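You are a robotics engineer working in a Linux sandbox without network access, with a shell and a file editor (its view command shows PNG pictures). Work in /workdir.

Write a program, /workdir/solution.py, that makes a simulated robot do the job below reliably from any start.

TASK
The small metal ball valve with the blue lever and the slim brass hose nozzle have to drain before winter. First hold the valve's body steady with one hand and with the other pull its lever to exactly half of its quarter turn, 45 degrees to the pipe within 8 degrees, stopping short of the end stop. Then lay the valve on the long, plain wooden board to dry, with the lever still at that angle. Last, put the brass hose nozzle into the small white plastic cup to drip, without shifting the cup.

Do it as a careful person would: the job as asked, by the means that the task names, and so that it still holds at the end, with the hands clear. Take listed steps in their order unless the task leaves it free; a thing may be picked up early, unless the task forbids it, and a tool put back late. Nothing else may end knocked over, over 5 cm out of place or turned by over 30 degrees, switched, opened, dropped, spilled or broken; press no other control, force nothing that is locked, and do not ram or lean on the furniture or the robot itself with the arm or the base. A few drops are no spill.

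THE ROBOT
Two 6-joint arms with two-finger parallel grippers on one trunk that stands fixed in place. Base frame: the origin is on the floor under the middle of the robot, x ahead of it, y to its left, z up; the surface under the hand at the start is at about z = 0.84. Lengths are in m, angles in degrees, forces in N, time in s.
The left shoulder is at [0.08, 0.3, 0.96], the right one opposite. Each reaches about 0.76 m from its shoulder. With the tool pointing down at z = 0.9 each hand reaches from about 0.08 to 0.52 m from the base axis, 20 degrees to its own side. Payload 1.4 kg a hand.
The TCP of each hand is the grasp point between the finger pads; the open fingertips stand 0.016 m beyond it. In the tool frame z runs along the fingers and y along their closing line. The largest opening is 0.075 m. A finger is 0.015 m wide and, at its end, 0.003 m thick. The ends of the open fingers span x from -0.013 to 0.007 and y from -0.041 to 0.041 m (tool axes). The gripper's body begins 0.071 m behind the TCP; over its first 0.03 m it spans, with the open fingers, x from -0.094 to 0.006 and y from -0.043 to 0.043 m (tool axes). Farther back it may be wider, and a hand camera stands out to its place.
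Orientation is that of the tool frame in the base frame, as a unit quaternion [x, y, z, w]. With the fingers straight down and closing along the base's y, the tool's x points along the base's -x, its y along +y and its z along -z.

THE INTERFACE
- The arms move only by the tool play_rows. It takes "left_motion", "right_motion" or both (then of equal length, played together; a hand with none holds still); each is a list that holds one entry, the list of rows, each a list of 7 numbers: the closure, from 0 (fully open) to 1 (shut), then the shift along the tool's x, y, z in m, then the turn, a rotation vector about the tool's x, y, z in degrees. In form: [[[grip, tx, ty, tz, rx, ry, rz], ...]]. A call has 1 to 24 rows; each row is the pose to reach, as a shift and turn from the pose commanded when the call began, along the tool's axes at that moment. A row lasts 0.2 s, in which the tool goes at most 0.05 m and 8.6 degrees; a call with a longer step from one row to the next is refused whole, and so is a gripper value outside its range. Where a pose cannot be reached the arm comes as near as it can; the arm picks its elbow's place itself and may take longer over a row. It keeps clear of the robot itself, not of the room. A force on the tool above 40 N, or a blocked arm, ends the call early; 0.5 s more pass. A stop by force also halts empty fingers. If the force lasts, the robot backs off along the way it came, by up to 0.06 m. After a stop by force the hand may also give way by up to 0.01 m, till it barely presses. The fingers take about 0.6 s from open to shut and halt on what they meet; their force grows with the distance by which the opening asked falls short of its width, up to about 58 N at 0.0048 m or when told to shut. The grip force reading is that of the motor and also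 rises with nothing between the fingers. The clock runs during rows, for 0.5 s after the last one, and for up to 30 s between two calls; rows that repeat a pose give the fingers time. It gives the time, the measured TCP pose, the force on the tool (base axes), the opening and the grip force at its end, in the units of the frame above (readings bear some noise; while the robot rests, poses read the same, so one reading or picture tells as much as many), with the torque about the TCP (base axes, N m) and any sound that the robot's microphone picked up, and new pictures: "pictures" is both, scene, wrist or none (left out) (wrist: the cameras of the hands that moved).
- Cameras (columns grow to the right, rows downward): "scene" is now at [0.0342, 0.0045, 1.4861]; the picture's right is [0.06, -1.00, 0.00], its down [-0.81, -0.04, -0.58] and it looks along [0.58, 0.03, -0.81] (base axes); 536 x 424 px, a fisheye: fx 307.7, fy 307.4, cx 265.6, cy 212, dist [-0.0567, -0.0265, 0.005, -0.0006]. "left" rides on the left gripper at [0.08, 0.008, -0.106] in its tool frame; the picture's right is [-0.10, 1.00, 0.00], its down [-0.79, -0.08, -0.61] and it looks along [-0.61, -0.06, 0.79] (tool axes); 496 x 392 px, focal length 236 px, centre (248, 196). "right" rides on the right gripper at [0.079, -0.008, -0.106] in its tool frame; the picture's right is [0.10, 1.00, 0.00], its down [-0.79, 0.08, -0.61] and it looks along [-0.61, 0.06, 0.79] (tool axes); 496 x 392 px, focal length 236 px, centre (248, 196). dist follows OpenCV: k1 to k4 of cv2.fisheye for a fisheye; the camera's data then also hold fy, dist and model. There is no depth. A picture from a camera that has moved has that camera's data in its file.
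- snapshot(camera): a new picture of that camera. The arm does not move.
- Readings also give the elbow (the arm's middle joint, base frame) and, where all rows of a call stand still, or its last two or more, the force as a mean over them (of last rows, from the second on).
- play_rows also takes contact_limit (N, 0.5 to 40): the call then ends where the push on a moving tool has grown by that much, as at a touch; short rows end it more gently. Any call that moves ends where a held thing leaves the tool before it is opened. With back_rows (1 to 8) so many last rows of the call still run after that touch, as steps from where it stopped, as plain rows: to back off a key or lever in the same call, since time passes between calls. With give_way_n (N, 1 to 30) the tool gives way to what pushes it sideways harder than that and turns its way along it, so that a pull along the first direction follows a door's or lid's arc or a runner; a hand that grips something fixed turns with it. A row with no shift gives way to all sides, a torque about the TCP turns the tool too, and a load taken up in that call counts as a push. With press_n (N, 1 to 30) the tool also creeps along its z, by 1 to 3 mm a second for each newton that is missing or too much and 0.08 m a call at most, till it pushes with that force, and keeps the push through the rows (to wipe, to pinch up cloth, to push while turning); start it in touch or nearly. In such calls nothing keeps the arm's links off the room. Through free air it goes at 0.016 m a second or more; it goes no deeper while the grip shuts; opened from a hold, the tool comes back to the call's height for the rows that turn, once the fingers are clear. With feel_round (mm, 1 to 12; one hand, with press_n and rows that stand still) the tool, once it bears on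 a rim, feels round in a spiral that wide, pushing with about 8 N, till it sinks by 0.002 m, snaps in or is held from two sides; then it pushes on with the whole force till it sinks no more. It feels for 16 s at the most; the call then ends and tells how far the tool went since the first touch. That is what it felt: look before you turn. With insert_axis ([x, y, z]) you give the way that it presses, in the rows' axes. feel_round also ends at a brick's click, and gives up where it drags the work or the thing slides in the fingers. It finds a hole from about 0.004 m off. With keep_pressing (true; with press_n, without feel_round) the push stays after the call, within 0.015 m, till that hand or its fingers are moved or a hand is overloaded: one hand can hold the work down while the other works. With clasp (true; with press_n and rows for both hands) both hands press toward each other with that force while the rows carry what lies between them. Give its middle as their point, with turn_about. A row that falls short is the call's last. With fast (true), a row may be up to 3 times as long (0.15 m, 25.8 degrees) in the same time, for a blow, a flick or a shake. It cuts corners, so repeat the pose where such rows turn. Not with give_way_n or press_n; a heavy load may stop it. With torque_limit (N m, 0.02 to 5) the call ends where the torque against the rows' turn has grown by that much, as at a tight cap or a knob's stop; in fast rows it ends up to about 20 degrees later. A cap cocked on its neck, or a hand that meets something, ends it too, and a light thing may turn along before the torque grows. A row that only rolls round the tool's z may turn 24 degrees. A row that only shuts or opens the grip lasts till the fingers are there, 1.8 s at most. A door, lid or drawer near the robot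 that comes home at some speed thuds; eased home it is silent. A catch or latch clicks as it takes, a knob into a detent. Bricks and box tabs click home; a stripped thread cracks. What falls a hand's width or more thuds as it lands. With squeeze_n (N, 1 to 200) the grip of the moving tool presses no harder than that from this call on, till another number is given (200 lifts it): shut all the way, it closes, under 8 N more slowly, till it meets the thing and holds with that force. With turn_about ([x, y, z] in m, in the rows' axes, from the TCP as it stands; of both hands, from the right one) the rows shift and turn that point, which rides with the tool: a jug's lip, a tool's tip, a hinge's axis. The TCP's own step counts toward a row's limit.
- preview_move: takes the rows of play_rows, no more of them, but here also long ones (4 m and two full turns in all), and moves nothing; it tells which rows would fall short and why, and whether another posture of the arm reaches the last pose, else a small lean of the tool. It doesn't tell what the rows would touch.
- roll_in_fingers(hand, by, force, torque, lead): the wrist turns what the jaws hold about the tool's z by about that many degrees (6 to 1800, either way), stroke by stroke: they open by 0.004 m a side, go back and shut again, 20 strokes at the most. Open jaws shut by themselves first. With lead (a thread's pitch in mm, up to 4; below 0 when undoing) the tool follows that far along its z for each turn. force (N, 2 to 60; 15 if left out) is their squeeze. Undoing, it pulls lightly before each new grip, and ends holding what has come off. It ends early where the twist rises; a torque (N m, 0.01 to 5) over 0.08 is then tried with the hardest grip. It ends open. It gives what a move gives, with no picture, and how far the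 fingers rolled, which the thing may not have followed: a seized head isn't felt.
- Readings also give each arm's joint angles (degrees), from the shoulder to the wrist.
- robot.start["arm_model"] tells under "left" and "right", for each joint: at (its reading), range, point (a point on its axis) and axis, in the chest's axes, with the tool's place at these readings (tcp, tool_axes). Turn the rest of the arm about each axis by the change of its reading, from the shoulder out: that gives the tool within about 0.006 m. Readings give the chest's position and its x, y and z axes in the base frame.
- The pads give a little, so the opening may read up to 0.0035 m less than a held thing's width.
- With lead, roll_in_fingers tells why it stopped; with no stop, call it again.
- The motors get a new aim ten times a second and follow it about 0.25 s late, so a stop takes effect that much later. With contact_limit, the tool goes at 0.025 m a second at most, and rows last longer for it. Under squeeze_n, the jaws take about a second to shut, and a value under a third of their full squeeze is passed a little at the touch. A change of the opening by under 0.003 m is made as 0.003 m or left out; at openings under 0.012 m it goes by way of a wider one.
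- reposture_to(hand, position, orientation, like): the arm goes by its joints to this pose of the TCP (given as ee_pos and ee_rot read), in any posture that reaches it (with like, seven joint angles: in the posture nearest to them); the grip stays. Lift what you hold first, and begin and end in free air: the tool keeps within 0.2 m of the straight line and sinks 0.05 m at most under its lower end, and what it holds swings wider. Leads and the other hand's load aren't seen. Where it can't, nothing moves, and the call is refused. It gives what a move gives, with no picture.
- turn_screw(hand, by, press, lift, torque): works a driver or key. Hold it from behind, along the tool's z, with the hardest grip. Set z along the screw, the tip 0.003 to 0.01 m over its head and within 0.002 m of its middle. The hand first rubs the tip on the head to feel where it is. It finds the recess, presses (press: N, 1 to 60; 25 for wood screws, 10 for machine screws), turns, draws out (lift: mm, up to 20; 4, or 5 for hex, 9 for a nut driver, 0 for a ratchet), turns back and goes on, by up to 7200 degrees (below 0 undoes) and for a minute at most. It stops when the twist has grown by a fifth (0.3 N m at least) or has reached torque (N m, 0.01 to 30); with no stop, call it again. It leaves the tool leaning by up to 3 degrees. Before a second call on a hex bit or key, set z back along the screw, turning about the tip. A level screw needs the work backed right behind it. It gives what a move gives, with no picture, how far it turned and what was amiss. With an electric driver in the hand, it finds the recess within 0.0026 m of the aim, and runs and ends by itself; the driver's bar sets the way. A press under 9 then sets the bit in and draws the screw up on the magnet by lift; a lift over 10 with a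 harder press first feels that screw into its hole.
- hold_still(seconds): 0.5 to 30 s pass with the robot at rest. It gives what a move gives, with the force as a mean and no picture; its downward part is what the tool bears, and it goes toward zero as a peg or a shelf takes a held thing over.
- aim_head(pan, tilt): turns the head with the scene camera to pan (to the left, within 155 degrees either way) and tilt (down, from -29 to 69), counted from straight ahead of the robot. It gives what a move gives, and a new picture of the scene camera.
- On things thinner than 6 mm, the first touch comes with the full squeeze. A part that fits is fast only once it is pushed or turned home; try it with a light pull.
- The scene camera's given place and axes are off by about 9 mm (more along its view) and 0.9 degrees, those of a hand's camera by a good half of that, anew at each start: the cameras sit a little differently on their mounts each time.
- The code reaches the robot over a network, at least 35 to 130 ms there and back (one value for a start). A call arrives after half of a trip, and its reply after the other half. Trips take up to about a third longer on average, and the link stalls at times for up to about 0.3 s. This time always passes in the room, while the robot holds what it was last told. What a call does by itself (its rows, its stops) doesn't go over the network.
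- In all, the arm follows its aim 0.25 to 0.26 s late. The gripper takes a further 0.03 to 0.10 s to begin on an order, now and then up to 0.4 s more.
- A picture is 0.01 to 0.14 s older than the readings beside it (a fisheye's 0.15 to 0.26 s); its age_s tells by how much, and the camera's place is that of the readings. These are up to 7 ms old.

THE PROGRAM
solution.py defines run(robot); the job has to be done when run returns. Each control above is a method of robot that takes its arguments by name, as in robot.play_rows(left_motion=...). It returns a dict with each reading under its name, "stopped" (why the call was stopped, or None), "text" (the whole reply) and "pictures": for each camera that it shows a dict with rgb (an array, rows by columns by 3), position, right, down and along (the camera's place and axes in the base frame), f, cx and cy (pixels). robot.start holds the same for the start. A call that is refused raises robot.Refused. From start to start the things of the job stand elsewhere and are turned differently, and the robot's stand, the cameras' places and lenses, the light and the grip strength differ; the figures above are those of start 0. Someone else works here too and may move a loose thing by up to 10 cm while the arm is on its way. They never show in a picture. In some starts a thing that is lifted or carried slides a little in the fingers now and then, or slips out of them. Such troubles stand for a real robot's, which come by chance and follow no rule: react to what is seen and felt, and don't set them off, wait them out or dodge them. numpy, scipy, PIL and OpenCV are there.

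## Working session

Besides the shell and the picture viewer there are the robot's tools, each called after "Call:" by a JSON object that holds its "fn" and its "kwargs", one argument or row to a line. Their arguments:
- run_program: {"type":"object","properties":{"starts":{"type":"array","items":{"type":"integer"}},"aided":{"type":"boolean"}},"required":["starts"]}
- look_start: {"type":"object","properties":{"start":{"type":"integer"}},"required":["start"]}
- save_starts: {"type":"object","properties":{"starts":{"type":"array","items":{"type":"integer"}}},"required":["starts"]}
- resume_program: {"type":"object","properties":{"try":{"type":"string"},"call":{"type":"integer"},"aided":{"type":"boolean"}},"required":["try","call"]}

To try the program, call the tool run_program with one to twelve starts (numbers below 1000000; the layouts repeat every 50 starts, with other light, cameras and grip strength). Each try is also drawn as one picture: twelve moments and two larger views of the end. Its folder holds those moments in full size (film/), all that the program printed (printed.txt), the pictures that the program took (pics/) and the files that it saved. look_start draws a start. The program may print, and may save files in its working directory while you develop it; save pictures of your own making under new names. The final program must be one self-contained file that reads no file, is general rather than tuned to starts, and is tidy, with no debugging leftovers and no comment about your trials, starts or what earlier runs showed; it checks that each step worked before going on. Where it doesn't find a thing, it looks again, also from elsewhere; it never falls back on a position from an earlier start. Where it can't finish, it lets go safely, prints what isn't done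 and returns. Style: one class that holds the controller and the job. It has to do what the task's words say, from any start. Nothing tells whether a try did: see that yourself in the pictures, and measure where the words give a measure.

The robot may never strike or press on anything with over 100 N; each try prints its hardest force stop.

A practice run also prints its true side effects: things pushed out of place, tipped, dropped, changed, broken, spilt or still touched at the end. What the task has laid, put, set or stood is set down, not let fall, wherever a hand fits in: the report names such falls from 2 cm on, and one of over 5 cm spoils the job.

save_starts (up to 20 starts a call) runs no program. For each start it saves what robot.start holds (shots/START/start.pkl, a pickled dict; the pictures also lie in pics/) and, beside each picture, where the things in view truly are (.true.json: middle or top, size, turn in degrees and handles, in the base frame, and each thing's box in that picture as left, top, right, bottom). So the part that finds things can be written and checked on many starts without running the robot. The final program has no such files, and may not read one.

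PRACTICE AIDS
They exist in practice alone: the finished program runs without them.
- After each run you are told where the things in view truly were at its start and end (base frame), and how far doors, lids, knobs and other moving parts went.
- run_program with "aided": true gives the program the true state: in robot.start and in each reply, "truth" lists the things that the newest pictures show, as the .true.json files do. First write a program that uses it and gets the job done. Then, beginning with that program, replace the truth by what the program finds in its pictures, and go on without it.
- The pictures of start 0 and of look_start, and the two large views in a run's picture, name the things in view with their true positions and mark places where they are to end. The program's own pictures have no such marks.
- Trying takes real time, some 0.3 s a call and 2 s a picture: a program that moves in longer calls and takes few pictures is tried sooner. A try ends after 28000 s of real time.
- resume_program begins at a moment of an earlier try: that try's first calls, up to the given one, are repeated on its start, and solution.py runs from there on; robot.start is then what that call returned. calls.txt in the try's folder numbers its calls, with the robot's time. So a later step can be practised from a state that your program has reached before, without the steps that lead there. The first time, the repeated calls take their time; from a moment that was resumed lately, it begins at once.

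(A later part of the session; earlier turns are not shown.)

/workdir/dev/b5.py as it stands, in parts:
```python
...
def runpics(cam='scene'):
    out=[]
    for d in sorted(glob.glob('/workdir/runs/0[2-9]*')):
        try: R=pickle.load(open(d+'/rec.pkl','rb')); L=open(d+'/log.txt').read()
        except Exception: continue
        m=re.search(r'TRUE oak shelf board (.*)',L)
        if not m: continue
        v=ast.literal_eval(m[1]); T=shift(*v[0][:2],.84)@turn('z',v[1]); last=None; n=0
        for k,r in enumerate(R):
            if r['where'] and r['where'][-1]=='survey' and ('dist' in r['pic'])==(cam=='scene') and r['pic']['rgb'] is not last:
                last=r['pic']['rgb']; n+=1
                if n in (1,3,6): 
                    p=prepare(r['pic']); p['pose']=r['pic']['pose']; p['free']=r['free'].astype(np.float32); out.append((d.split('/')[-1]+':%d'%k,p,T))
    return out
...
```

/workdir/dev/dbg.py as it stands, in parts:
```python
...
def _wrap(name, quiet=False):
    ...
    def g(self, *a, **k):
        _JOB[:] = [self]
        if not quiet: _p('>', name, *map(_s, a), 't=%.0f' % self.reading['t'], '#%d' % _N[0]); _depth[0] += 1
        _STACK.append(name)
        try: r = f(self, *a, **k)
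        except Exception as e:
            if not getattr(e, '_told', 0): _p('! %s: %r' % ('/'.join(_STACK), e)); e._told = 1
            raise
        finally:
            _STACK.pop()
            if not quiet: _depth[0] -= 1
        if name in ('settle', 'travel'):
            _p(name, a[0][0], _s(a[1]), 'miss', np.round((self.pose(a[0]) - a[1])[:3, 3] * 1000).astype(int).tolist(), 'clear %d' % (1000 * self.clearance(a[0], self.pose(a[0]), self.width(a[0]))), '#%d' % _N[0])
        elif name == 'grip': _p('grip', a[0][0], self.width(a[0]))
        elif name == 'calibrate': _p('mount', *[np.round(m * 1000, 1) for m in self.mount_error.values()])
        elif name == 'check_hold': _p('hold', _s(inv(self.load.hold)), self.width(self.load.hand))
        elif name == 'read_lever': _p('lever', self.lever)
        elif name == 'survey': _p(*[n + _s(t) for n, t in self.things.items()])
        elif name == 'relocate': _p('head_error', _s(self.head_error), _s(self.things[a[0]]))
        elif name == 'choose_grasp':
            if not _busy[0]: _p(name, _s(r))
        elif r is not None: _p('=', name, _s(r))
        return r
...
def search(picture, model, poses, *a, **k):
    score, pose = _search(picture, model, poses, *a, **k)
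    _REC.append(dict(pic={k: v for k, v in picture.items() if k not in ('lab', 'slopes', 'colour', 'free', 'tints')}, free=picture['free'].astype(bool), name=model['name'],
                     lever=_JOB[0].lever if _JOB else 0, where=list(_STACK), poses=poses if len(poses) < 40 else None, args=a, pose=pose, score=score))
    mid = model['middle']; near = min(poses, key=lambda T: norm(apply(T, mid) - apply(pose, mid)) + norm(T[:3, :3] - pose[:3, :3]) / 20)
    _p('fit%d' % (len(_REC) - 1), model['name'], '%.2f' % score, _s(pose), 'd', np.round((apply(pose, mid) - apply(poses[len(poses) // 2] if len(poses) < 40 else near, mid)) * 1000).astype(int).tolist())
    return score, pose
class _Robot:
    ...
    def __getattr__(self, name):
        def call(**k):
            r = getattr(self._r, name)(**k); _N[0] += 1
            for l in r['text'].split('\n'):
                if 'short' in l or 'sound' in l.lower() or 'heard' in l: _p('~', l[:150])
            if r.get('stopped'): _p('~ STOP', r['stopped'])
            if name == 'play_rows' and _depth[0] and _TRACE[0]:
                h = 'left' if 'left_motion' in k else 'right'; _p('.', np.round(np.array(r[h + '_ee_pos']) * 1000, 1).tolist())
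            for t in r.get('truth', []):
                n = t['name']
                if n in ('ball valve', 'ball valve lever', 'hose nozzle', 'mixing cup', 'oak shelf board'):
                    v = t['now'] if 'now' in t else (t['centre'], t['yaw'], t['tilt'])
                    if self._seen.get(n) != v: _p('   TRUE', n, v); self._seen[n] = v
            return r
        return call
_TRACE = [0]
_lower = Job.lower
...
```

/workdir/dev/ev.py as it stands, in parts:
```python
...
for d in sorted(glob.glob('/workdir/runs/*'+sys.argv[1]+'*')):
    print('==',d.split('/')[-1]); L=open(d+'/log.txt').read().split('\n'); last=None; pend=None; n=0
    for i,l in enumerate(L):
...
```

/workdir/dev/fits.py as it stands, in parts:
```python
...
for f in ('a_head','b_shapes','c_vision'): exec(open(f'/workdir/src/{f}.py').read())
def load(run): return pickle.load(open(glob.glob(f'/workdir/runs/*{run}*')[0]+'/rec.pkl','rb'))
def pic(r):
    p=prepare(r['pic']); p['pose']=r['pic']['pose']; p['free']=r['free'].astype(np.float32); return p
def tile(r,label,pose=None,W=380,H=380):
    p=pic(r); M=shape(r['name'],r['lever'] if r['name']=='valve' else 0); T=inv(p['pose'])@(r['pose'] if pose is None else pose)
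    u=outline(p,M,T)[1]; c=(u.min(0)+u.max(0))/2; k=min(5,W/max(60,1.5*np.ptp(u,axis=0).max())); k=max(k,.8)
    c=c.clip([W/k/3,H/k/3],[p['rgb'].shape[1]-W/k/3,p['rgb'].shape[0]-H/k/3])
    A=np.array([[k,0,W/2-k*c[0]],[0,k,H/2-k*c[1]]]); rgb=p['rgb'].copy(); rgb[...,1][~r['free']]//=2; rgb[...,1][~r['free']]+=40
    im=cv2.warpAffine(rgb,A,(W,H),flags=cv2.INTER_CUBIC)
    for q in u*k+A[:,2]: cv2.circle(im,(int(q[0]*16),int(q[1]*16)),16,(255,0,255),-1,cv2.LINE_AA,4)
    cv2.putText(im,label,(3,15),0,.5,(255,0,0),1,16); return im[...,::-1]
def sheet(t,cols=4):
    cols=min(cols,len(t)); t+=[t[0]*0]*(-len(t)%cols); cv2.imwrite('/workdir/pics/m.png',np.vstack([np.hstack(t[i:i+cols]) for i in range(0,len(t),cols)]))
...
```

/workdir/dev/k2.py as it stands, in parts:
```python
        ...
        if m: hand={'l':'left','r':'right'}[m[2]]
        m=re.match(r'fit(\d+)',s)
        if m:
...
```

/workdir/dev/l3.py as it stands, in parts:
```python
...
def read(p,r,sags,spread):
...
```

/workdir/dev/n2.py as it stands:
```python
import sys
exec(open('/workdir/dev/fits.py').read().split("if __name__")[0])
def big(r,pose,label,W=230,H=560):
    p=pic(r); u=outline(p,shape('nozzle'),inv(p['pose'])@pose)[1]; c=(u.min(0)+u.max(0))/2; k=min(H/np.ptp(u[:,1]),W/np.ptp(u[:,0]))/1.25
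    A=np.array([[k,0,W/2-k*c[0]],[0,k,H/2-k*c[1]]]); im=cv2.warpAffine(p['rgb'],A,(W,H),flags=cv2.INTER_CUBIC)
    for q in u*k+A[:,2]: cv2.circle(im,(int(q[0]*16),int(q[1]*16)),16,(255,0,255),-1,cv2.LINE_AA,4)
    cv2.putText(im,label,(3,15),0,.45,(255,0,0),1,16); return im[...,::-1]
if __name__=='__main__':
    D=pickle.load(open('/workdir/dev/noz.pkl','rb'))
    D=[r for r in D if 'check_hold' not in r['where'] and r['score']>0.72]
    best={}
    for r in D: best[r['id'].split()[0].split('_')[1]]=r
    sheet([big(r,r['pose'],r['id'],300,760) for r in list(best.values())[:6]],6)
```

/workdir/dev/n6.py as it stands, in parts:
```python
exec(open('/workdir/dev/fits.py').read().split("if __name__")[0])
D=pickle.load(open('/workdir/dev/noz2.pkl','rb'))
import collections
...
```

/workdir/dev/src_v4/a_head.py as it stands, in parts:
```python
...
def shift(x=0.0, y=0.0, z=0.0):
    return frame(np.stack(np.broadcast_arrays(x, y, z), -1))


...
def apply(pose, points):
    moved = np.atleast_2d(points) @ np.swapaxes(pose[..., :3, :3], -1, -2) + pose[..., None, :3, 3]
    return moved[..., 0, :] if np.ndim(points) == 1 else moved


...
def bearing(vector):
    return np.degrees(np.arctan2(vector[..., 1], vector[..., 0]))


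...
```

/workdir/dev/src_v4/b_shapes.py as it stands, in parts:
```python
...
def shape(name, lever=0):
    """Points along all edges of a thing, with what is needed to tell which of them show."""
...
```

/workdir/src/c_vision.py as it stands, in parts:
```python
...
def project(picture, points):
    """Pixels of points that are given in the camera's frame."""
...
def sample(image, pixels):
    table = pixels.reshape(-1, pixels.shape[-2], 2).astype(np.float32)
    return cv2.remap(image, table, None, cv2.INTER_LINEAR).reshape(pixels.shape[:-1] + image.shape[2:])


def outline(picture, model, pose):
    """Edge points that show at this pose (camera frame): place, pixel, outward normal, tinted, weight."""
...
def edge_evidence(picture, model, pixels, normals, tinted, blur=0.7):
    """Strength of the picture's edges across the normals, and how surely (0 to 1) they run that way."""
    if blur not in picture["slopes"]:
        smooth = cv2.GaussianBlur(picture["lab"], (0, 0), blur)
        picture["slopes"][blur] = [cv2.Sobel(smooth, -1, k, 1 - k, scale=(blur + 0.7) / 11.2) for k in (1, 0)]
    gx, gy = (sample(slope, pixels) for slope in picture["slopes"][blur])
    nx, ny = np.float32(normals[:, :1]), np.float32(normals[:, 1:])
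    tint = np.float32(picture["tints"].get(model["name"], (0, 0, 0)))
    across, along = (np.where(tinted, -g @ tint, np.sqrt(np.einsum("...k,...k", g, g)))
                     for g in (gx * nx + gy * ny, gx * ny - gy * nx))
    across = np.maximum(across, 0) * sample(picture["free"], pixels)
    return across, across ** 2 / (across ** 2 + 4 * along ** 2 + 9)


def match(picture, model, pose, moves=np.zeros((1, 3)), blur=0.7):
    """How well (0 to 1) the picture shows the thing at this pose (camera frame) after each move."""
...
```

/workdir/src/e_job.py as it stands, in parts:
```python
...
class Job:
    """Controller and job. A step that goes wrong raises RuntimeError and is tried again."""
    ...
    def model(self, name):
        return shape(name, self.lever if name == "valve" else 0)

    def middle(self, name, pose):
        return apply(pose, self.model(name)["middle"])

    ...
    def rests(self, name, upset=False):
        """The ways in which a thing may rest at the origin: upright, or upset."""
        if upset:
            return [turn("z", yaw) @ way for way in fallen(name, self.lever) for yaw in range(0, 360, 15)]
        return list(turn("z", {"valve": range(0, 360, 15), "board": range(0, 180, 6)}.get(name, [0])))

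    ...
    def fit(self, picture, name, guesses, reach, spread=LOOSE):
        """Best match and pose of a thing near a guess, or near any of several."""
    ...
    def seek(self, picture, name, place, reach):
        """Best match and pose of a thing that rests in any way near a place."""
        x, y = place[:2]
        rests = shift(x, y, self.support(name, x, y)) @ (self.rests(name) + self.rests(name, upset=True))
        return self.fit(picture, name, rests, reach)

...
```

View /workdir/pics/m.png

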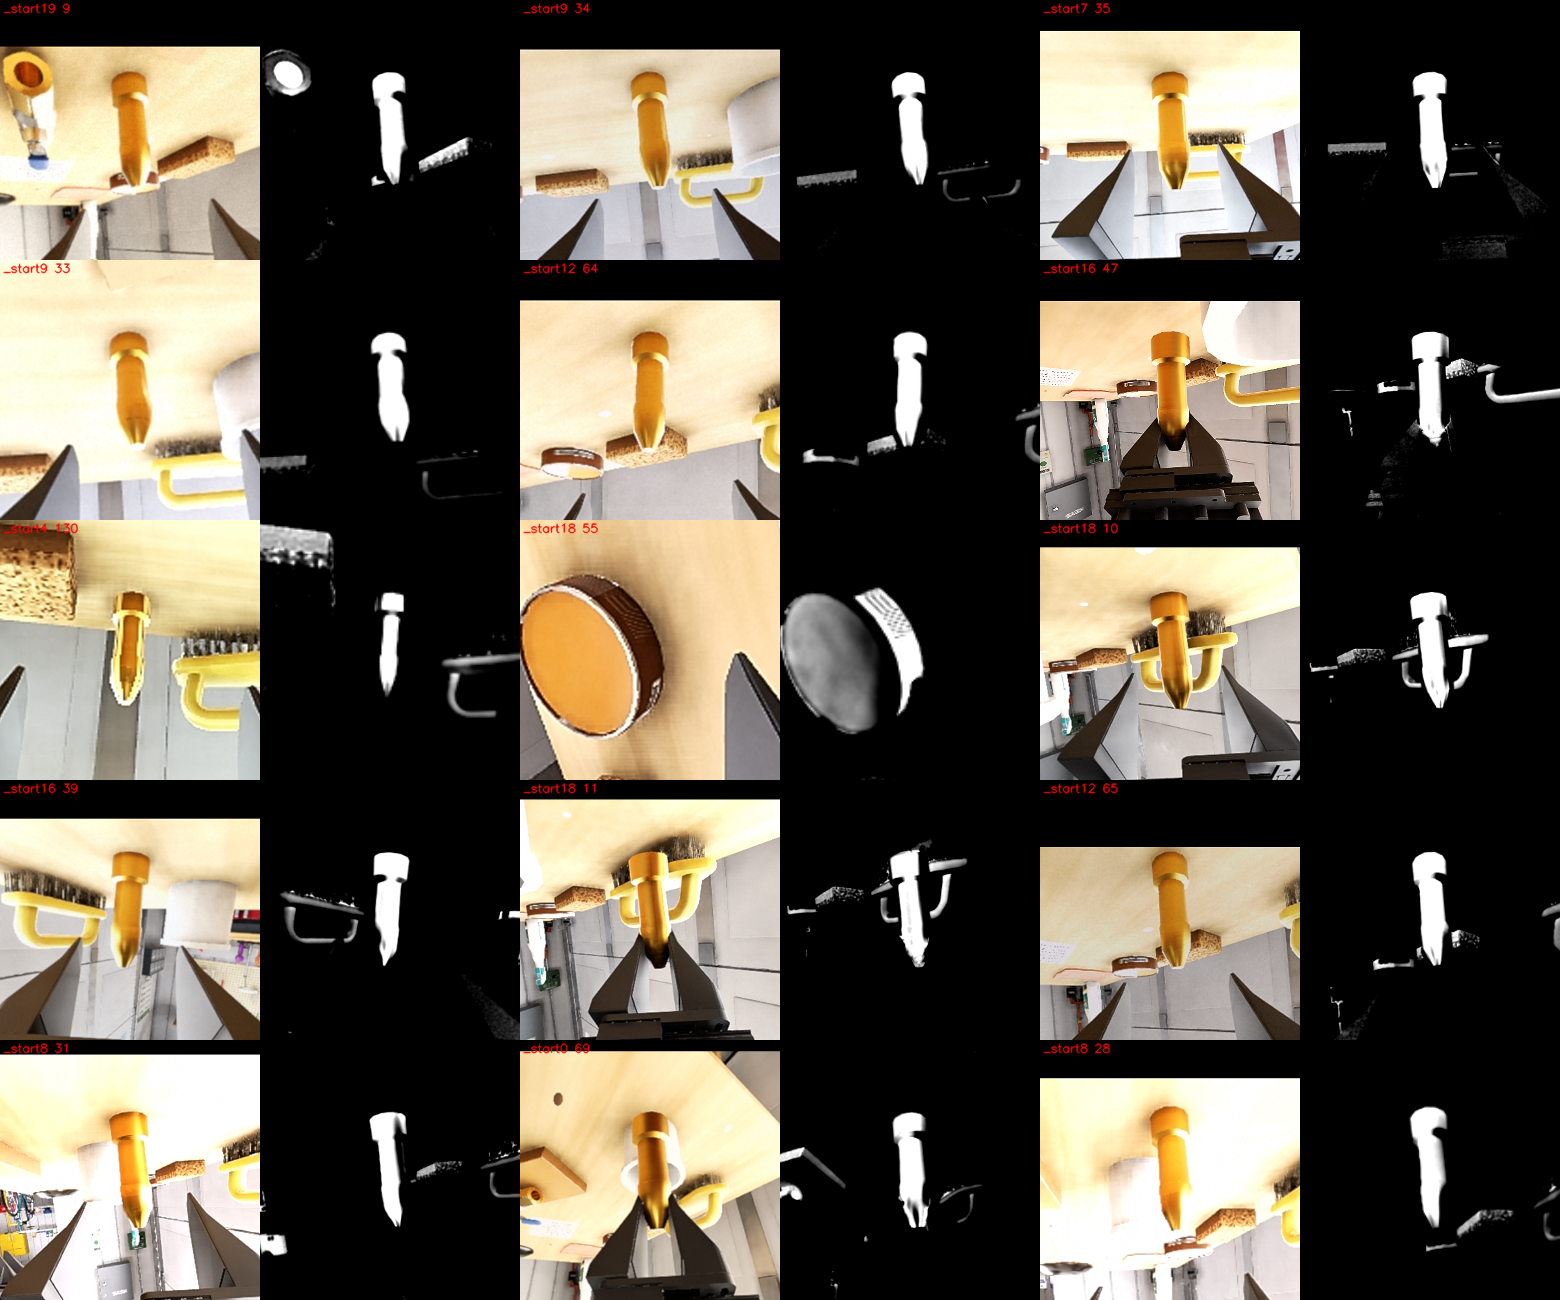

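```bash
cd /workdir && ls runs/032_start17/pics | head -20; ls runs/032_start17; python3 -c "
import json
d=json.load(open('shots/0/pics/000_right.true.json')); print(d.keys())
for t in d['things'][:4]: print(t)"; cat dev/n3.py
```

```text
000_left.json
000_left.png
000_right.json
000_right.png
000_scene.json
000_scene.png
002_left.json
002_left.png
004_left.json
004_left.png
008_right.json
008_right.png
010_right.json
010_right.png
013_right.json
013_right.png
015_right.json
015_right.png
018_scene.json
018_scene.png
calls.txt
film
film.png
log.txt
pics
printed.txt
rec.pkl
solution.py
dict_keys(['time_s', 'things'])
{'name': 'ball valve', 'centre': [0.577, -0.099, 0.862], 'size': [0.085, 0.034, 0.044], 'yaw': -89.0, 'tilt': 0, 'foot_top_z': [0.84, 0.884], 'box': [394, 313, 445, 351]}
{'name': 'ball valve lever', 'centre': [0.577, -0.114, 0.888], 'handles': [[0.577, -0.129, 0.891]], 'moves': 'turns', 'axis': [0.0, 0.0, -1.0], 'pivot': [0.577, -0.099, 0.885], 'now': 0.0, 'shut_open': [90.0, 0.0], 'box': [376, 347, 421, 361]}
{'name': 'oak shelf board', 'centre': [0.432, -0.077, 0.85], 'size': [0.22, 0.1, 0.02], 'yaw': -127.0, 'tilt': 0, 'foot_top_z': [0.84, 0.86], 'box': [390, 122, 496, 316]}
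{'name': 'hose nozzle', 'centre': [0.578, 0.022, 0.882], 'size': [0.028, 0.028, 0.085], 'yaw': -46.0, 'tilt': 0, 'foot_top_z': [0.84, 0.925], 'box': [469, 313, 496, 353]}
import sys
exec(open('/workdir/dev/n2.py').read().split("if __name__=='__main__':\n    D=")[0])
for f in ('d_arm','e_job'): exec(open(f'/workdir/src/{f}.py').read())
D=pickle.load(open('/workdir/dev/noz.pkl','rb'))
D=[r for r in D if r['pose'][2,2]>0.9 and not r['id'].startswith('020_1 ')]
M=shape('nozzle'); L0=M['length'].copy(); j=Job.__new__(Job); j.lever=0
def weigh(cross,cone,tip):
    a=abs(M['along'][:,2]); z=M['points'][:,2]
    M['length'][:]=L0*np.where(a<0.5,np.where(z>0.08,tip,cross),np.where(a<0.97,cone,1))
if __name__=='__main__':
    weigh(3,4,8); G=[]; t=[]
    for r in D:
        p=pic(r); cands=[j.fit(p,'nozzle',r['pose'],reach,LOOSE) for reach in (0.008,0.02,0.03)]
        s,g=max(cands,key=lambda c:c[0]); G.append(g); e=norm(j.middle('nozzle',g)-j.middle('nozzle',r['pose']))*1000
        t.append(big(r,g,'%s %.2f %.0f'%(r['id'],s,e),120,260)) if len(G)%2 else 0
    pickle.dump(G,open('/workdir/dev/nozg.pkl','wb')); print(len(t)); sheet(t[:64],16)
```

```bash
cd /workdir && python3 - <<'EOF'
s=open('dev/dbg.py').read()
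s=s.replace("pose=pose, score=score))","pose=pose, score=score, truth=_TRUTH[0]))")
s=s.replace("            for t in r.get('truth', []):","            if name == 'snapshot': _TRUTH[0] = r.get('truth')\n            for t in r.get('truth', []):")
s=s.replace("_TRACE = [0]","_TRACE = [0]; _TRUTH = [None]")
open('dev/dbg.py','w').write(s)
EOF
cat > dev/n5.py <<'EOF'
# dataset: wrist pictures with a free nozzle in view, and its true centre
import re,ast,collections
exec(open('/workdir/dev/fits.py').read().split("if __name__")[0])
D=[]
for d in sorted(glob.glob('/workdir/runs/0[2-9]*')):
    try: R=pickle.load(open(d+'/rec.pkl','rb'))
    except Exception: continue
    T={}; cur=None
    for l in open(d+'/log.txt'):
        s=l.strip(); m=re.match(r'TRUE hose nozzle (.*)',s)
        if m: cur=ast.literal_eval(m[1])
        m=re.match(r'fit(\d+) ',s)
        if m: T[int(m[1])]=cur
    seen=[]
    for i,r in enumerate(R):
        if r['name']!='nozzle' or 'dist' in r['pic'] or 'pose' not in r['pic'] or T.get(i) is None or 'check_hold' in r.get('where',[]): continue
        c=np.array(T[i][0])
        if c[2]>0.886: continue
        P=r['pic']['pose']
        if any(norm((P-q)[:3,3])<0.012 and norm((P-q)[:3,:3])<0.1 and norm(c-e)<0.005 for q,e in seen): continue
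        u=project(r['pic'],apply(inv(P),c))
        if not(40<u[0]<456 and 30<u[1]<240): continue
        seen.append((P,c)); D.append(dict(r,run=d.split('/')[-1].replace('_start','_'),i=i,centre=c,lying=T[i][2]>45))
pickle.dump(D,open('/workdir/dev/noz2.pkl','wb')); print(len(D),sum(r['lying'] for r in D))
print(collections.Counter((r['run'],r['lying']) for r in D))
EOF
python3 dev/n5.py
cat > dev/n7.py <<'EOF'
# python3 dev/n7.py lying|standing [show] -> refit, errors along/across the ray
import time
from multiprocessing import Pool
exec(open('/workdir/dev/fits.py').read().split("if __name__")[0])
for f in ('d_arm','e_job'): exec(open(f'/workdir/src/{f}.py').read())
cv2.setNumThreads(1)
D=[r for r in pickle.load(open('/workdir/dev/noz2.pkl','rb')) if r['lying']==(sys.argv[1]=='lying')]
j=Job.__new__(Job); j.lever=0; j.things={}
def one(r):
    p=pic(r)
    s,g=j.seek(p,'nozzle',r['centre'],0.05) if r['lying'] else j.fit(p,'nozzle',shift(*r['centre'][:2],.84),0.04)
    e=j.middle('nozzle',g)-r['centre']; ray=r['centre']-p['pose'][:3,3]; d=norm(ray); ray/=d
    return s,g,e@ray*1000,norm(e-ray*(e@ray))*1000,d*1000,e[2]*1000
if __name__=='__main__':
    with Pool(2) as pool: out=pool.map(one,D)
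    a=np.array([[o[0],*o[2:]] for o in out]); ok=a[:,0]>0.35
    print(len(a),'ok',ok.sum(),'score',np.percentile(a[:,0],[10,25,50]).round(2),'depth',np.percentile(a[ok,1],[5,25,50,75,95]).round(),'across',np.percentile(a[ok,2],[50,90]).round())
    pickle.dump(out,open('/tmp/n7_%s.pkl'%sys.argv[1],'wb'))
    if len(sys.argv)>2:
        order=np.argsort(-abs(a[:,1]))[:int(sys.argv[2])]
        sheet([tile(D[k],'%s %d %.2f d%.0f'%(D[k]['run'],D[k]['i'],out[k][0],out[k][2]),out[k][1],230,260) for k in order],7)
EOF
export OMP_NUM_THREADS=1 OPENBLAS_NUM_THREADS=1; time python3 dev/n7.py standing; time python3 dev/n7.py lying 35
```

```text
215 92
Counter({('032_17', True): 28, ('032_21', True): 20, ('027_4', False): 14, ('032_23', True): 13, ('020_0', False): 11, ('032_24', True): 11, ('032_19', False): 10, ('032_19', True): 10, ('020_4', False): 8, ('027_8', False): 8, ('032_21', False): 8, ('032_23', False): 8, ('029_16', False): 7, ('032_18', True): 6, ('032_24', False): 6, ('020_5', False): 4, ('020_9', False): 4, ('027_10', False): 4, ('027_7', False): 4, ('028_4', False): 4, ('028_7', False): 4, ('028_8', False): 4, ('029_12', False): 4, ('032_17', False): 4, ('032_18', False): 4, ('029_16', True): 2, ('020_1', False): 1, ('020_7', True): 1, ('026_22', False): 1, ('028_10', False): 1, ('029_12', True): 1})
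123 ok 121 score [0.6  0.66 0.73] depth [-5. -2.  2.  7. 17.] across [ 7. 15.]
92 ok 47 score [0.19 0.24 0.36] depth [-9.  1. 26. 48. 56.] across [10. 25.]
real	0m5.535s
user	0m9.870s
sys	0m0.253s

real	0m48.:00s
user	1m32.762s
sys	0m0.205s
```

View /workdir/pics/m.png

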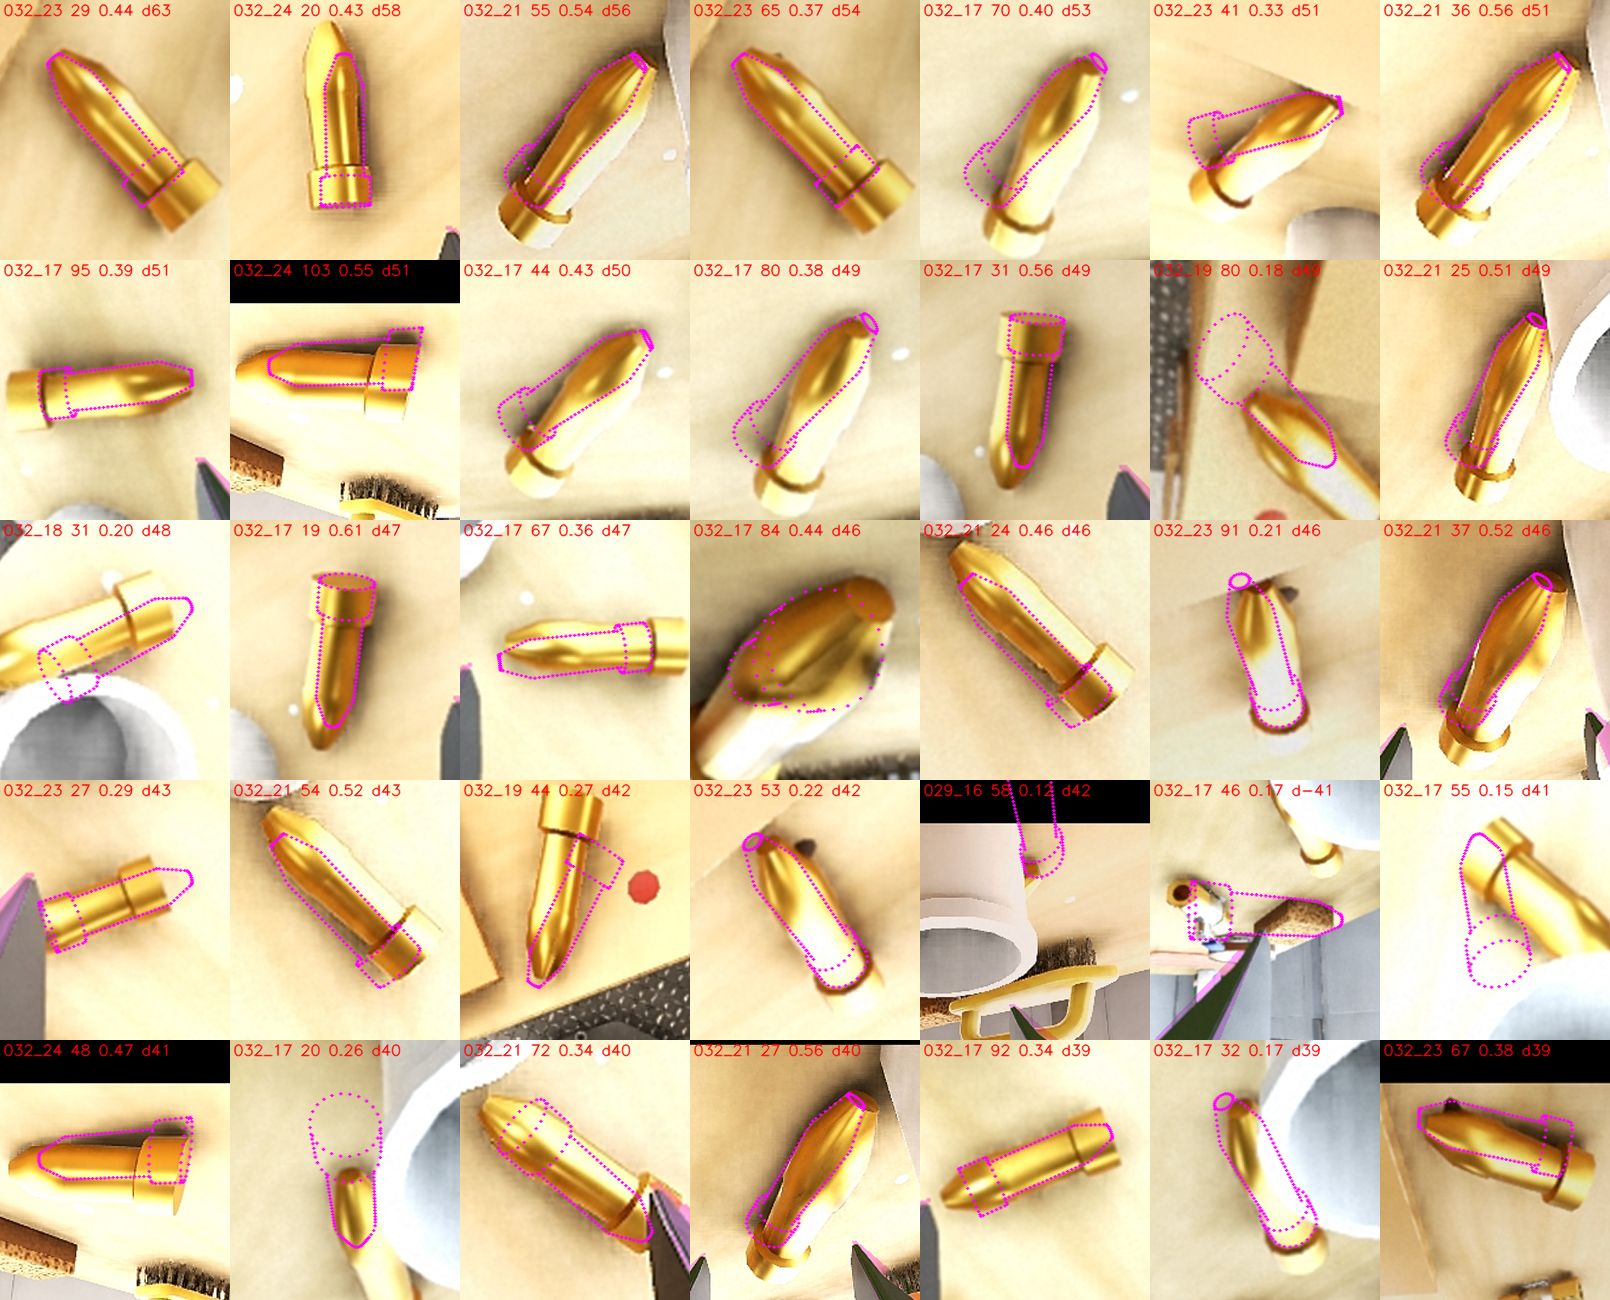

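```bash
cd /workdir && cat > dev/n8.py <<'EOF'
# experiments on the nozzle's score
import time,ast
from multiprocessing import Pool
exec(open('/workdir/dev/fits.py').read().split("if __name__")[0])
for f in ('d_arm','e_job'): exec(open(f'/workdir/src/{f}.py').read())
cv2.setNumThreads(1)
ALL=pickle.load(open('/workdir/dev/noz2.pkl','rb'))
j=Job.__new__(Job); j.lever=0; j.things={}
M=shape('nozzle'); L0=M['length'].copy()
O=dict(gain=1,out=0,k=2.5,cross=1,cone=1,tip=1,halo=0,floor=9,wl=1,dil=0)
def setup(o):
    O.update(o); a=abs(M['along'][:,2]); z=M['points'][:,2]
    M['length'][:]=L0*np.where(a<0.5,np.where(z>0.08,O['tip'],O['cross']),np.where(a<0.97,O['cone'],1))
def edge_evidence(picture, model, pixels, normals, tinted, blur=0.7):
    if blur not in picture["slopes"]:
        smooth = cv2.GaussianBlur(picture["lab"]*np.float32([O['wl'],1,1]), (0, 0), blur)
        picture["slopes"][blur] = [cv2.Sobel(smooth, -1, k, 1 - k, scale=(blur + 0.7) / 11.2) for k in (1, 0)]
    gx, gy = (sample(slope, pixels) for slope in picture["slopes"][blur])
    nx, ny = np.float32(normals[:, :1]), np.float32(normals[:, 1:])
    across, along = (np.sqrt(np.einsum("...k,...k", g, g)) for g in (gx * nx + gy * ny, gx * ny - gy * nx))
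    across = across * sample(picture["free"], pixels)
    sure=across ** 2 / (across ** 2 + 4 * along ** 2 + O['floor'])
    if O['out']: sure=sure*(1-O['out']*sample(picture['brass'],pixels+(O['k']+2*(blur-.7))*normals))
    return across, sure
def match(picture, model, pose, moves=np.zeros((1, 3)), blur=0.7):
    points, _, normals, tinted, weight = outline(picture, model, pose)
    if len(moves) > 1:
        every = slice(None, None, len(points) // 60 + 1)
        points, normals, tinted, weight = points[every], normals[every], tinted[every], weight[every]
    pixels = project(picture, apply(pose, points) + moves[:, None])
    seen = np.maximum(sample(picture["free"], pixels) @ weight, 0.6 * weight.sum())
    edges = edge_evidence(picture, model, pixels, normals, tinted, blur)[1] @ weight / seen
    core = project(picture, apply(pose, model["core"]) + moves[:, None])
    free = sample(picture["free"], core)
    colour = ((sample(picture["colour"][model["name"]], core) * free).sum(1) + 1) / (free.sum(1) + 2)
    s=edges * np.minimum(1, 0.1 + O['gain']*colour)
    if O['halo']: s=s*(1-O['halo']*sample(picture['brass'],pixels+(4+2*blur)*normals)@weight/seen).clip(0.1)
    return s
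def one(a):
    r,o=a; setup(o); p=pic(r); p['brass']=p['colour']['nozzle']
    if O['dil']: p['colour']['nozzle']=ndimage.maximum_filter(cv2.blur(p['brass'],(3,3)),O['dil'])
    if r['lying']:
        x,y=r['centre'][:2]; rests=shift(x,y,.84)@j.rests('nozzle',True); s,g=j.fit(p,'nozzle',rests,0.04)
    else: s,g=j.fit(p,'nozzle',shift(*r['centre'][:2],.84),0.04)
    e=j.middle('nozzle',g)-r['centre']; ray=r['centre']-p['pose'][:3,3]; d=norm(ray); ray/=d
    return s,g,e@ray*1000,norm(e-ray*(e@ray))*1000,bearing(g[:3,2])
GOLD={'032_17':143,'032_21':106,'032_23':150,'032_24':-30}
if __name__=='__main__':
  base=dict(O)
  with Pool(2) as pool:
    for arg in sys.argv[1:]:
        o=dict(base,**eval('dict(%s)'%arg)); line=arg+' :: '
        for lying in (True,False):
            D=[r for r in ALL if r['lying']==lying]
            out=pool.map(one,[(r,o) for r in D]); a=np.array([[q[0],*q[2:]] for q in out])
            good=(abs(a[:,1])<20)&(a[:,2]<25)
            line+='%s good %d/%d (sure %d, bad-sure %d) score %s depth %s | '%('L' if lying else 'S',good.sum(),len(a),(good&(a[:,0]>.35)).sum(),(~good&(a[:,0]>.35)).sum(),np.percentile(a[good,0],[10,50]).round(2),np.percentile(a[:,1],[10,50,90]).round())
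            pickle.dump((D,out),open('/tmp/n8_%d.pkl'%lying,'wb'))
        print(line,flush=True)
EOF
export OMP_NUM_THREADS=1 OPENBLAS_NUM_THREADS=1; time python3 dev/n8.py "gain=1" "dil=13" "dil=21" "dil=21,out=0.8" "dil=21,cross=3,cone=3,tip=6" "dil=21,out=0.8,cross=3,cone=3,tip=6" "dil=21,halo=2" "dil=21,halo=2,cross=2,cone=2,tip=4" "dil=21,halo=2,cross=2,cone=2,tip=4,wl=0.3,floor=4"
```

```text
gain=1 :: L good 37/92 (sure 21, bad-sure 24) score [0.23 0.38] depth [-10.  17.  40.] | S good 113/123 (sure 113, bad-sure 8) score [0.62 0.74] depth [-4.  2. 13.] | 
dil=13 :: L good 61/92 (sure 61, bad-sure 24) score [0.44 0.63] depth [-10.   0.  32.] | S good 115/123 (sure 115, bad-sure 6) score [0.69 0.75] depth [-4.  1. 10.] | 
dil=21 :: L good 70/92 (sure 70, bad-sure 17) score [0.51 0.68] depth [-10.  -2.  30.] | S good 115/123 (sure 115, bad-sure 6) score [0.69 0.75] depth [-4.  1. 10.] | 
dil=21,out=0.8 :: L good 69/92 (sure 69, bad-sure 18) score [0.5  0.64] depth [-10.  -3.  29.] | S good 116/123 (sure 116, bad-sure 5) score [0.67 0.72] depth [-4.  1. 11.] | 
dil=21,cross=3,cone=3,tip=6 :: L good 70/92 (sure 70, bad-sure 17) score [0.51 0.68] depth [-10.  -2.  30.] | S good 115/123 (sure 115, bad-sure 6) score [0.69 0.75] depth [-4.  1. 10.] | 
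dil=21,out=0.8,cross=3,cone=3,tip=6 :: L good 69/92 (sure 69, bad-sure 18) score [0.5  0.64] depth [-10.  -3.  29.] | S good 116/123 (sure 116, bad-sure 5) score [0.67 0.72] depth [-4.  1. 11.] | 
dil=21,halo=2 :: L good 80/92 (sure 80, bad-sure 6) score [0.48 0.59] depth [-10.  -4.   9.] | S good 114/123 (sure 114, bad-sure 7) score [0.59 0.65] depth [-4.  1. 10.] | 
dil=21,halo=2,cross=2,cone=2,tip=4 :: L good 80/92 (sure 80, bad-sure 6) score [0.48 0.59] depth [-10.  -4.   9.] | S good 114/123 (sure 114, bad-sure 7) score [0.59 0.65] depth [-4.  1. 10.] | 
dil=21,halo=2,cross=2,cone=2,tip=4,wl=0.3,floor=4 :: L good 83/92 (sure 83, bad-sure 3) score [0.46 0.6 ] depth [-10.  -4.  10.] | S good 115/123 (sure 115, bad-sure 6) score [0.6  0.66] depth [-4.  2. 11.] | 
real	5m51.658s
user	11m11.394s
sys	0m3.339s
```

```bash
cd /workdir && sed -i "s/M=shape('nozzle'); L0/M=shape('nozzle',0); L0/" dev/n8.py && cat > dev/n9.py <<'EOF'
exec(open('/workdir/dev/fits.py').read().split("if __name__")[0])
D,out=pickle.load(open('/tmp/n8_%s.pkl'%sys.argv[1],'rb'))
order=np.argsort([-max(abs(o[2]),o[3]*.8) for o in out])[:int(sys.argv[2])]
sheet([tile(D[k],'%s %d %.2f d%.0f a%.0f'%(D[k]['run'],D[k]['i'],out[k][0],out[k][2],out[k][3]),out[k][1],230,260) for k in order],7)
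EOF
export OMP_NUM_THREADS=1 OPENBLAS_NUM_THREADS=1; time python3 dev/n8.py "dil=21,halo=2,cross=2,cone=2,tip=4" "dil=21,halo=2,wl=0.3,floor=4" "dil=21,halo=2,wl=0.3,floor=9,cross=2,cone=2,tip=4" "dil=31,halo=3,cross=2,cone=2,tip=4,wl=0.1,floor=4" "dil=21,halo=2,cross=3,cone=3,tip=6,wl=0.3,floor=4" "dil=21,halo=2,cross=2,cone=2,tip=4,wl=0.3,floor=4"; python3 dev/n9.py 1 28
```

```text
dil=21,halo=2,cross=2,cone=2,tip=4 :: L good 75/92 (sure 75, bad-sure 7) score [0.44 0.56] depth [-9. -1. 26.] | S good 116/123 (sure 116, bad-sure 4) score [0.56 0.62] depth [-4.  2. 10.] | 
dil=21,halo=2,wl=0.3,floor=4 :: L good 83/92 (sure 83, bad-sure 3) score [0.46 0.6 ] depth [-10.  -4.  10.] | S good 115/123 (sure 115, bad-sure 6) score [0.6  0.66] depth [-4.  2. 11.] | 
dil=21,halo=2,wl=0.3,floor=9,cross=2,cone=2,tip=4 :: L good 77/92 (sure 75, bad-sure 5) score [0.41 0.53] depth [-8. -1. 28.] | S good 117/123 (sure 117, bad-sure 3) score [0.54 0.6 ] depth [-3.  2. 12.] | 
dil=31,halo=3,cross=2,cone=2,tip=4,wl=0.1,floor=4 :: L good 77/92 (sure 77, bad-sure 9) score [0.43 0.57] depth [-9. -2. 13.] | S good 118/123 (sure 117, bad-sure 3) score [0.48 0.57] depth [-3.  2. 11.] | 
dil=21,halo=2,cross=3,cone=3,tip=6,wl=0.3,floor=4 :: L good 76/92 (sure 75, bad-sure 8) score [0.44 0.57] depth [-8. -1. 32.] | S good 118/123 (sure 118, bad-sure 3) score [0.56 0.62] depth [-3.  2. 11.] | 
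dil=21,halo=2,cross=2,cone=2,tip=4,wl=0.3,floor=4 :: L good 76/92 (sure 76, bad-sure 8) score [0.46 0.58] depth [-8. -1. 26.] | S good 118/123 (sure 117, bad-sure 4) score [0.58 0.63] depth [-3.  2. 10.] | 
real	3m8.828s
user	5m57.948s
sys	0m5.216s
```

View /workdir/pics/m.png

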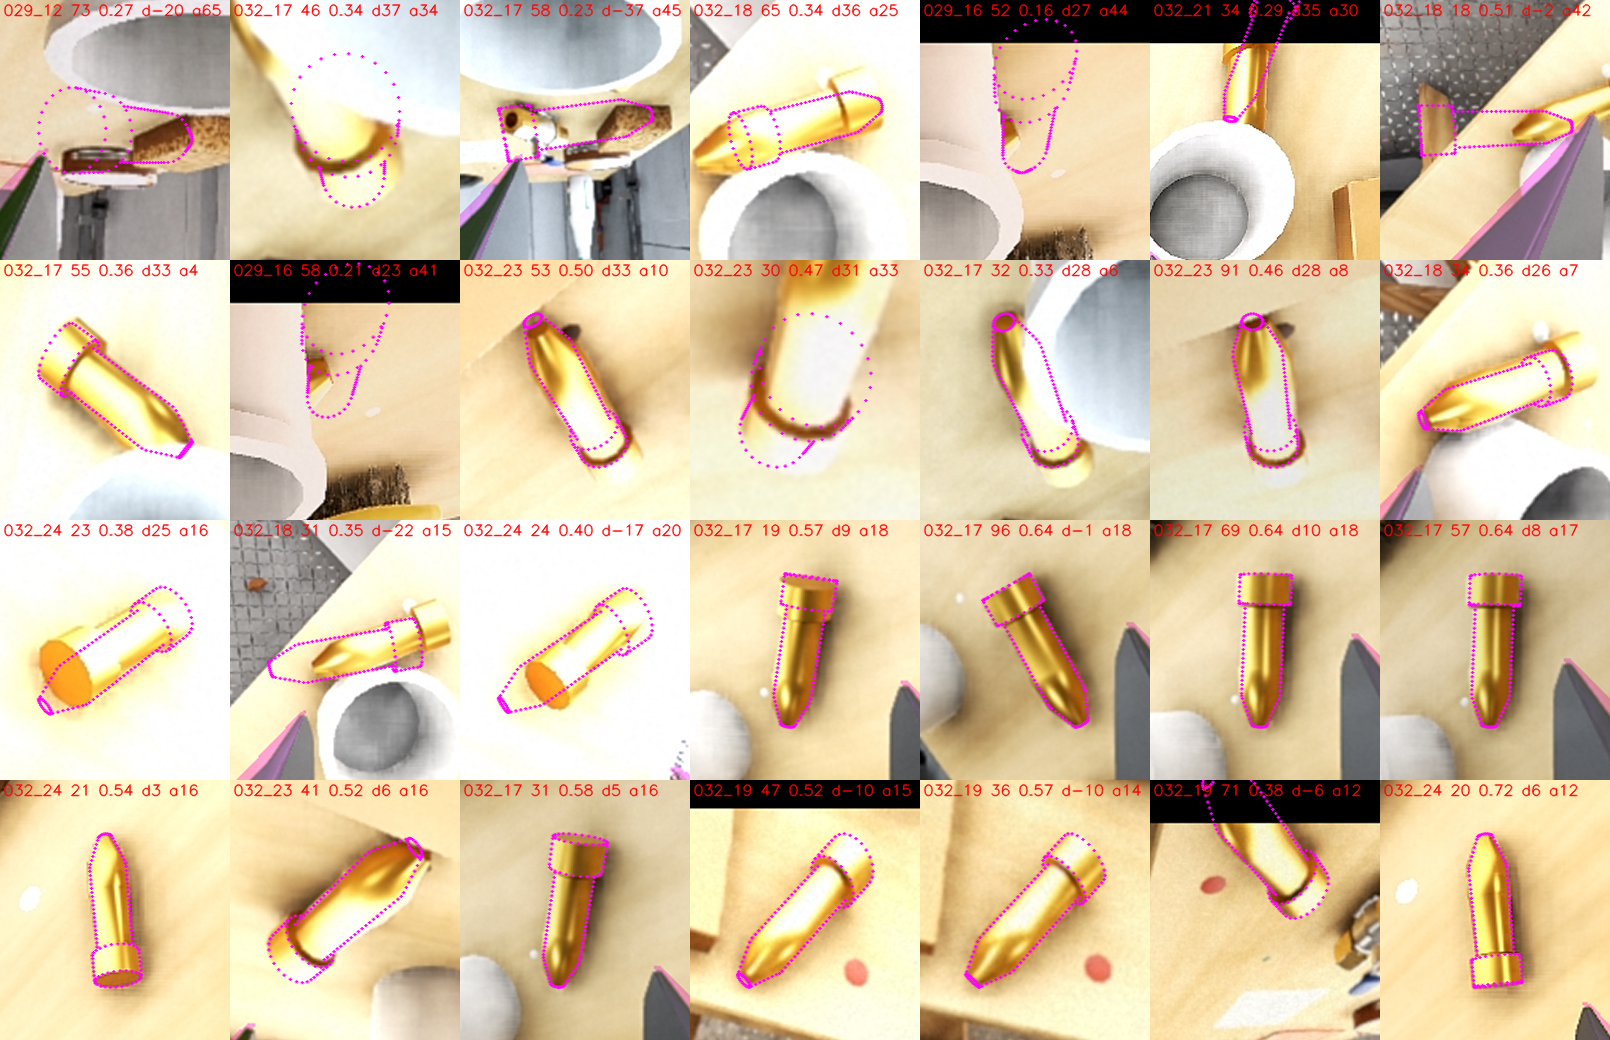

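```bash
cd /workdir && cat > dev/n10.py <<'EOF'
exec(open('/workdir/dev/fits.py').read().split("if __name__")[0])
acc=[];im=[]
for k in (0,1):
  D,out=pickle.load(open('/tmp/n8_%d.pkl'%k,'rb')); A=[];G=[]
  for r,o in zip(D,out):
    if o[0]<0.55 or abs(o[2])>15: continue
    p=pic(r); T=inv(p['pose'])@o[1]; eye=inv(T)[:3,3]; mid=eye-[0,0,.045]
    if abs(mid[2])/norm(mid)>(0.45 if k==0 else 0.3): continue
    side=np.cross([0,0,1],eye); side/=norm(side)
    z,u=np.meshgrid(np.arange(-10,95,.1),np.arange(-22,22,.1))
    pts=(u[...,None]*side+z[...,None]*[0,0,1])/1000
    lab=sample(p['lab'],project(p,apply(T,pts.reshape(-1,3))).reshape(*z.shape,2)); A.append(lab)
    g=norm(np.stack(np.gradient(cv2.GaussianBlur(lab*np.float32([.4,1,1]),(0,0),2),axis=(0,1)),-1),axis=(-1,-2)); G.append(np.minimum(g/np.percentile(g,97),1))
  print(len(A)); a=(cv2.cvtColor(np.mean(A,0),cv2.COLOR_Lab2BGR)*255).astype(np.uint8); g=np.mean(G,0); g=(g+g[::-1])/2; g=np.dstack([(g/g.max()*255).astype(np.uint8)]*3)
  for x in (a,g):
    for zz in range(0,90,10): cv2.line(x,(100+zz*10,0),(100+zz*10,30),(0,0,255))
    prof=[(0,14.2),(15.5,14.2),(15.5,10.7),(68,11),(85,4.3),(85,0)]
    cv2.polylines(x,[np.int32([(100+z*10,220+r*10) for z,r in [(0,0)]+prof])],False,(255,0,255))
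  im.append(np.hstack([a,g]))
  gg=np.mean(G,0); gg=(gg+gg[::-1])/2
  print([(zz,round((gg[260:,100+zz*10-5:100+zz*10+5].mean(1).argmax()+40)/10,1)) for zz in range(2,86,3)])
cv2.imwrite('/workdir/pics/m.png',cv2.resize(np.vstack(im),None,fx=.75,fy=.75,interpolation=cv2.INTER_AREA))
EOF
python3 dev/n10.py
```

```text
102
[(2, np.float64(14.3)), (5, np.float64(14.2)), (8, np.float64(14.3)), (11, np.float64(14.3)), (14, np.float64(7.2)), (17, np.float64(10.1)), (20, np.float64(10.3)), (23, np.float64(10.4)), (26, np.float64(10.4)), (29, np.float64(10.4)), (32, np.float64(10.6)), (35, np.float64(10.6)), (38, np.float64(10.7)), (41, np.float64(10.7)), (44, np.float64(10.8)), (47, np.float64(10.8)), (50, np.float64(11.3)), (53, np.float64(11.8)), (56, np.float64(11.6)), (59, np.float64(11.5)), (62, np.float64(11.2)), (65, np.float64(11.0)), (68, np.float64(10.8)), (71, np.float64(10.2)), (74, np.float64(8.8)), (77, np.float64(7.5)), (80, np.float64(6.2)), (83, np.float64(5.0))]
34
[(2, np.float64(14.1)), (5, np.float64(14.3)), (8, np.float64(14.2)), (11, np.float64(14.1)), (14, np.float64(14.1)), (17, np.float64(12.2)), (20, np.float64(10.3)), (23, np.float64(10.4)), (26, np.float64(10.5)), (29, np.float64(10.6)), (32, np.float64(10.7)), (35, np.float64(10.8)), (38, np.float64(10.6)), (41, np.float64(10.8)), (44, np.float64(10.9)), (47, np.float64(10.9)), (50, np.float64(11.4)), (53, np.float64(11.9)), (56, np.float64(11.7)), (59, np.float64(11.8)), (62, np.float64(11.4)), (65, np.float64(11.3)), (68, np.float64(11.0)), (71, np.float64(10.5)), (74, np.float64(9.3)), (77, np.float64(7.9)), (80, np.float64(6.5)), (83, np.float64(5.0))]
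```

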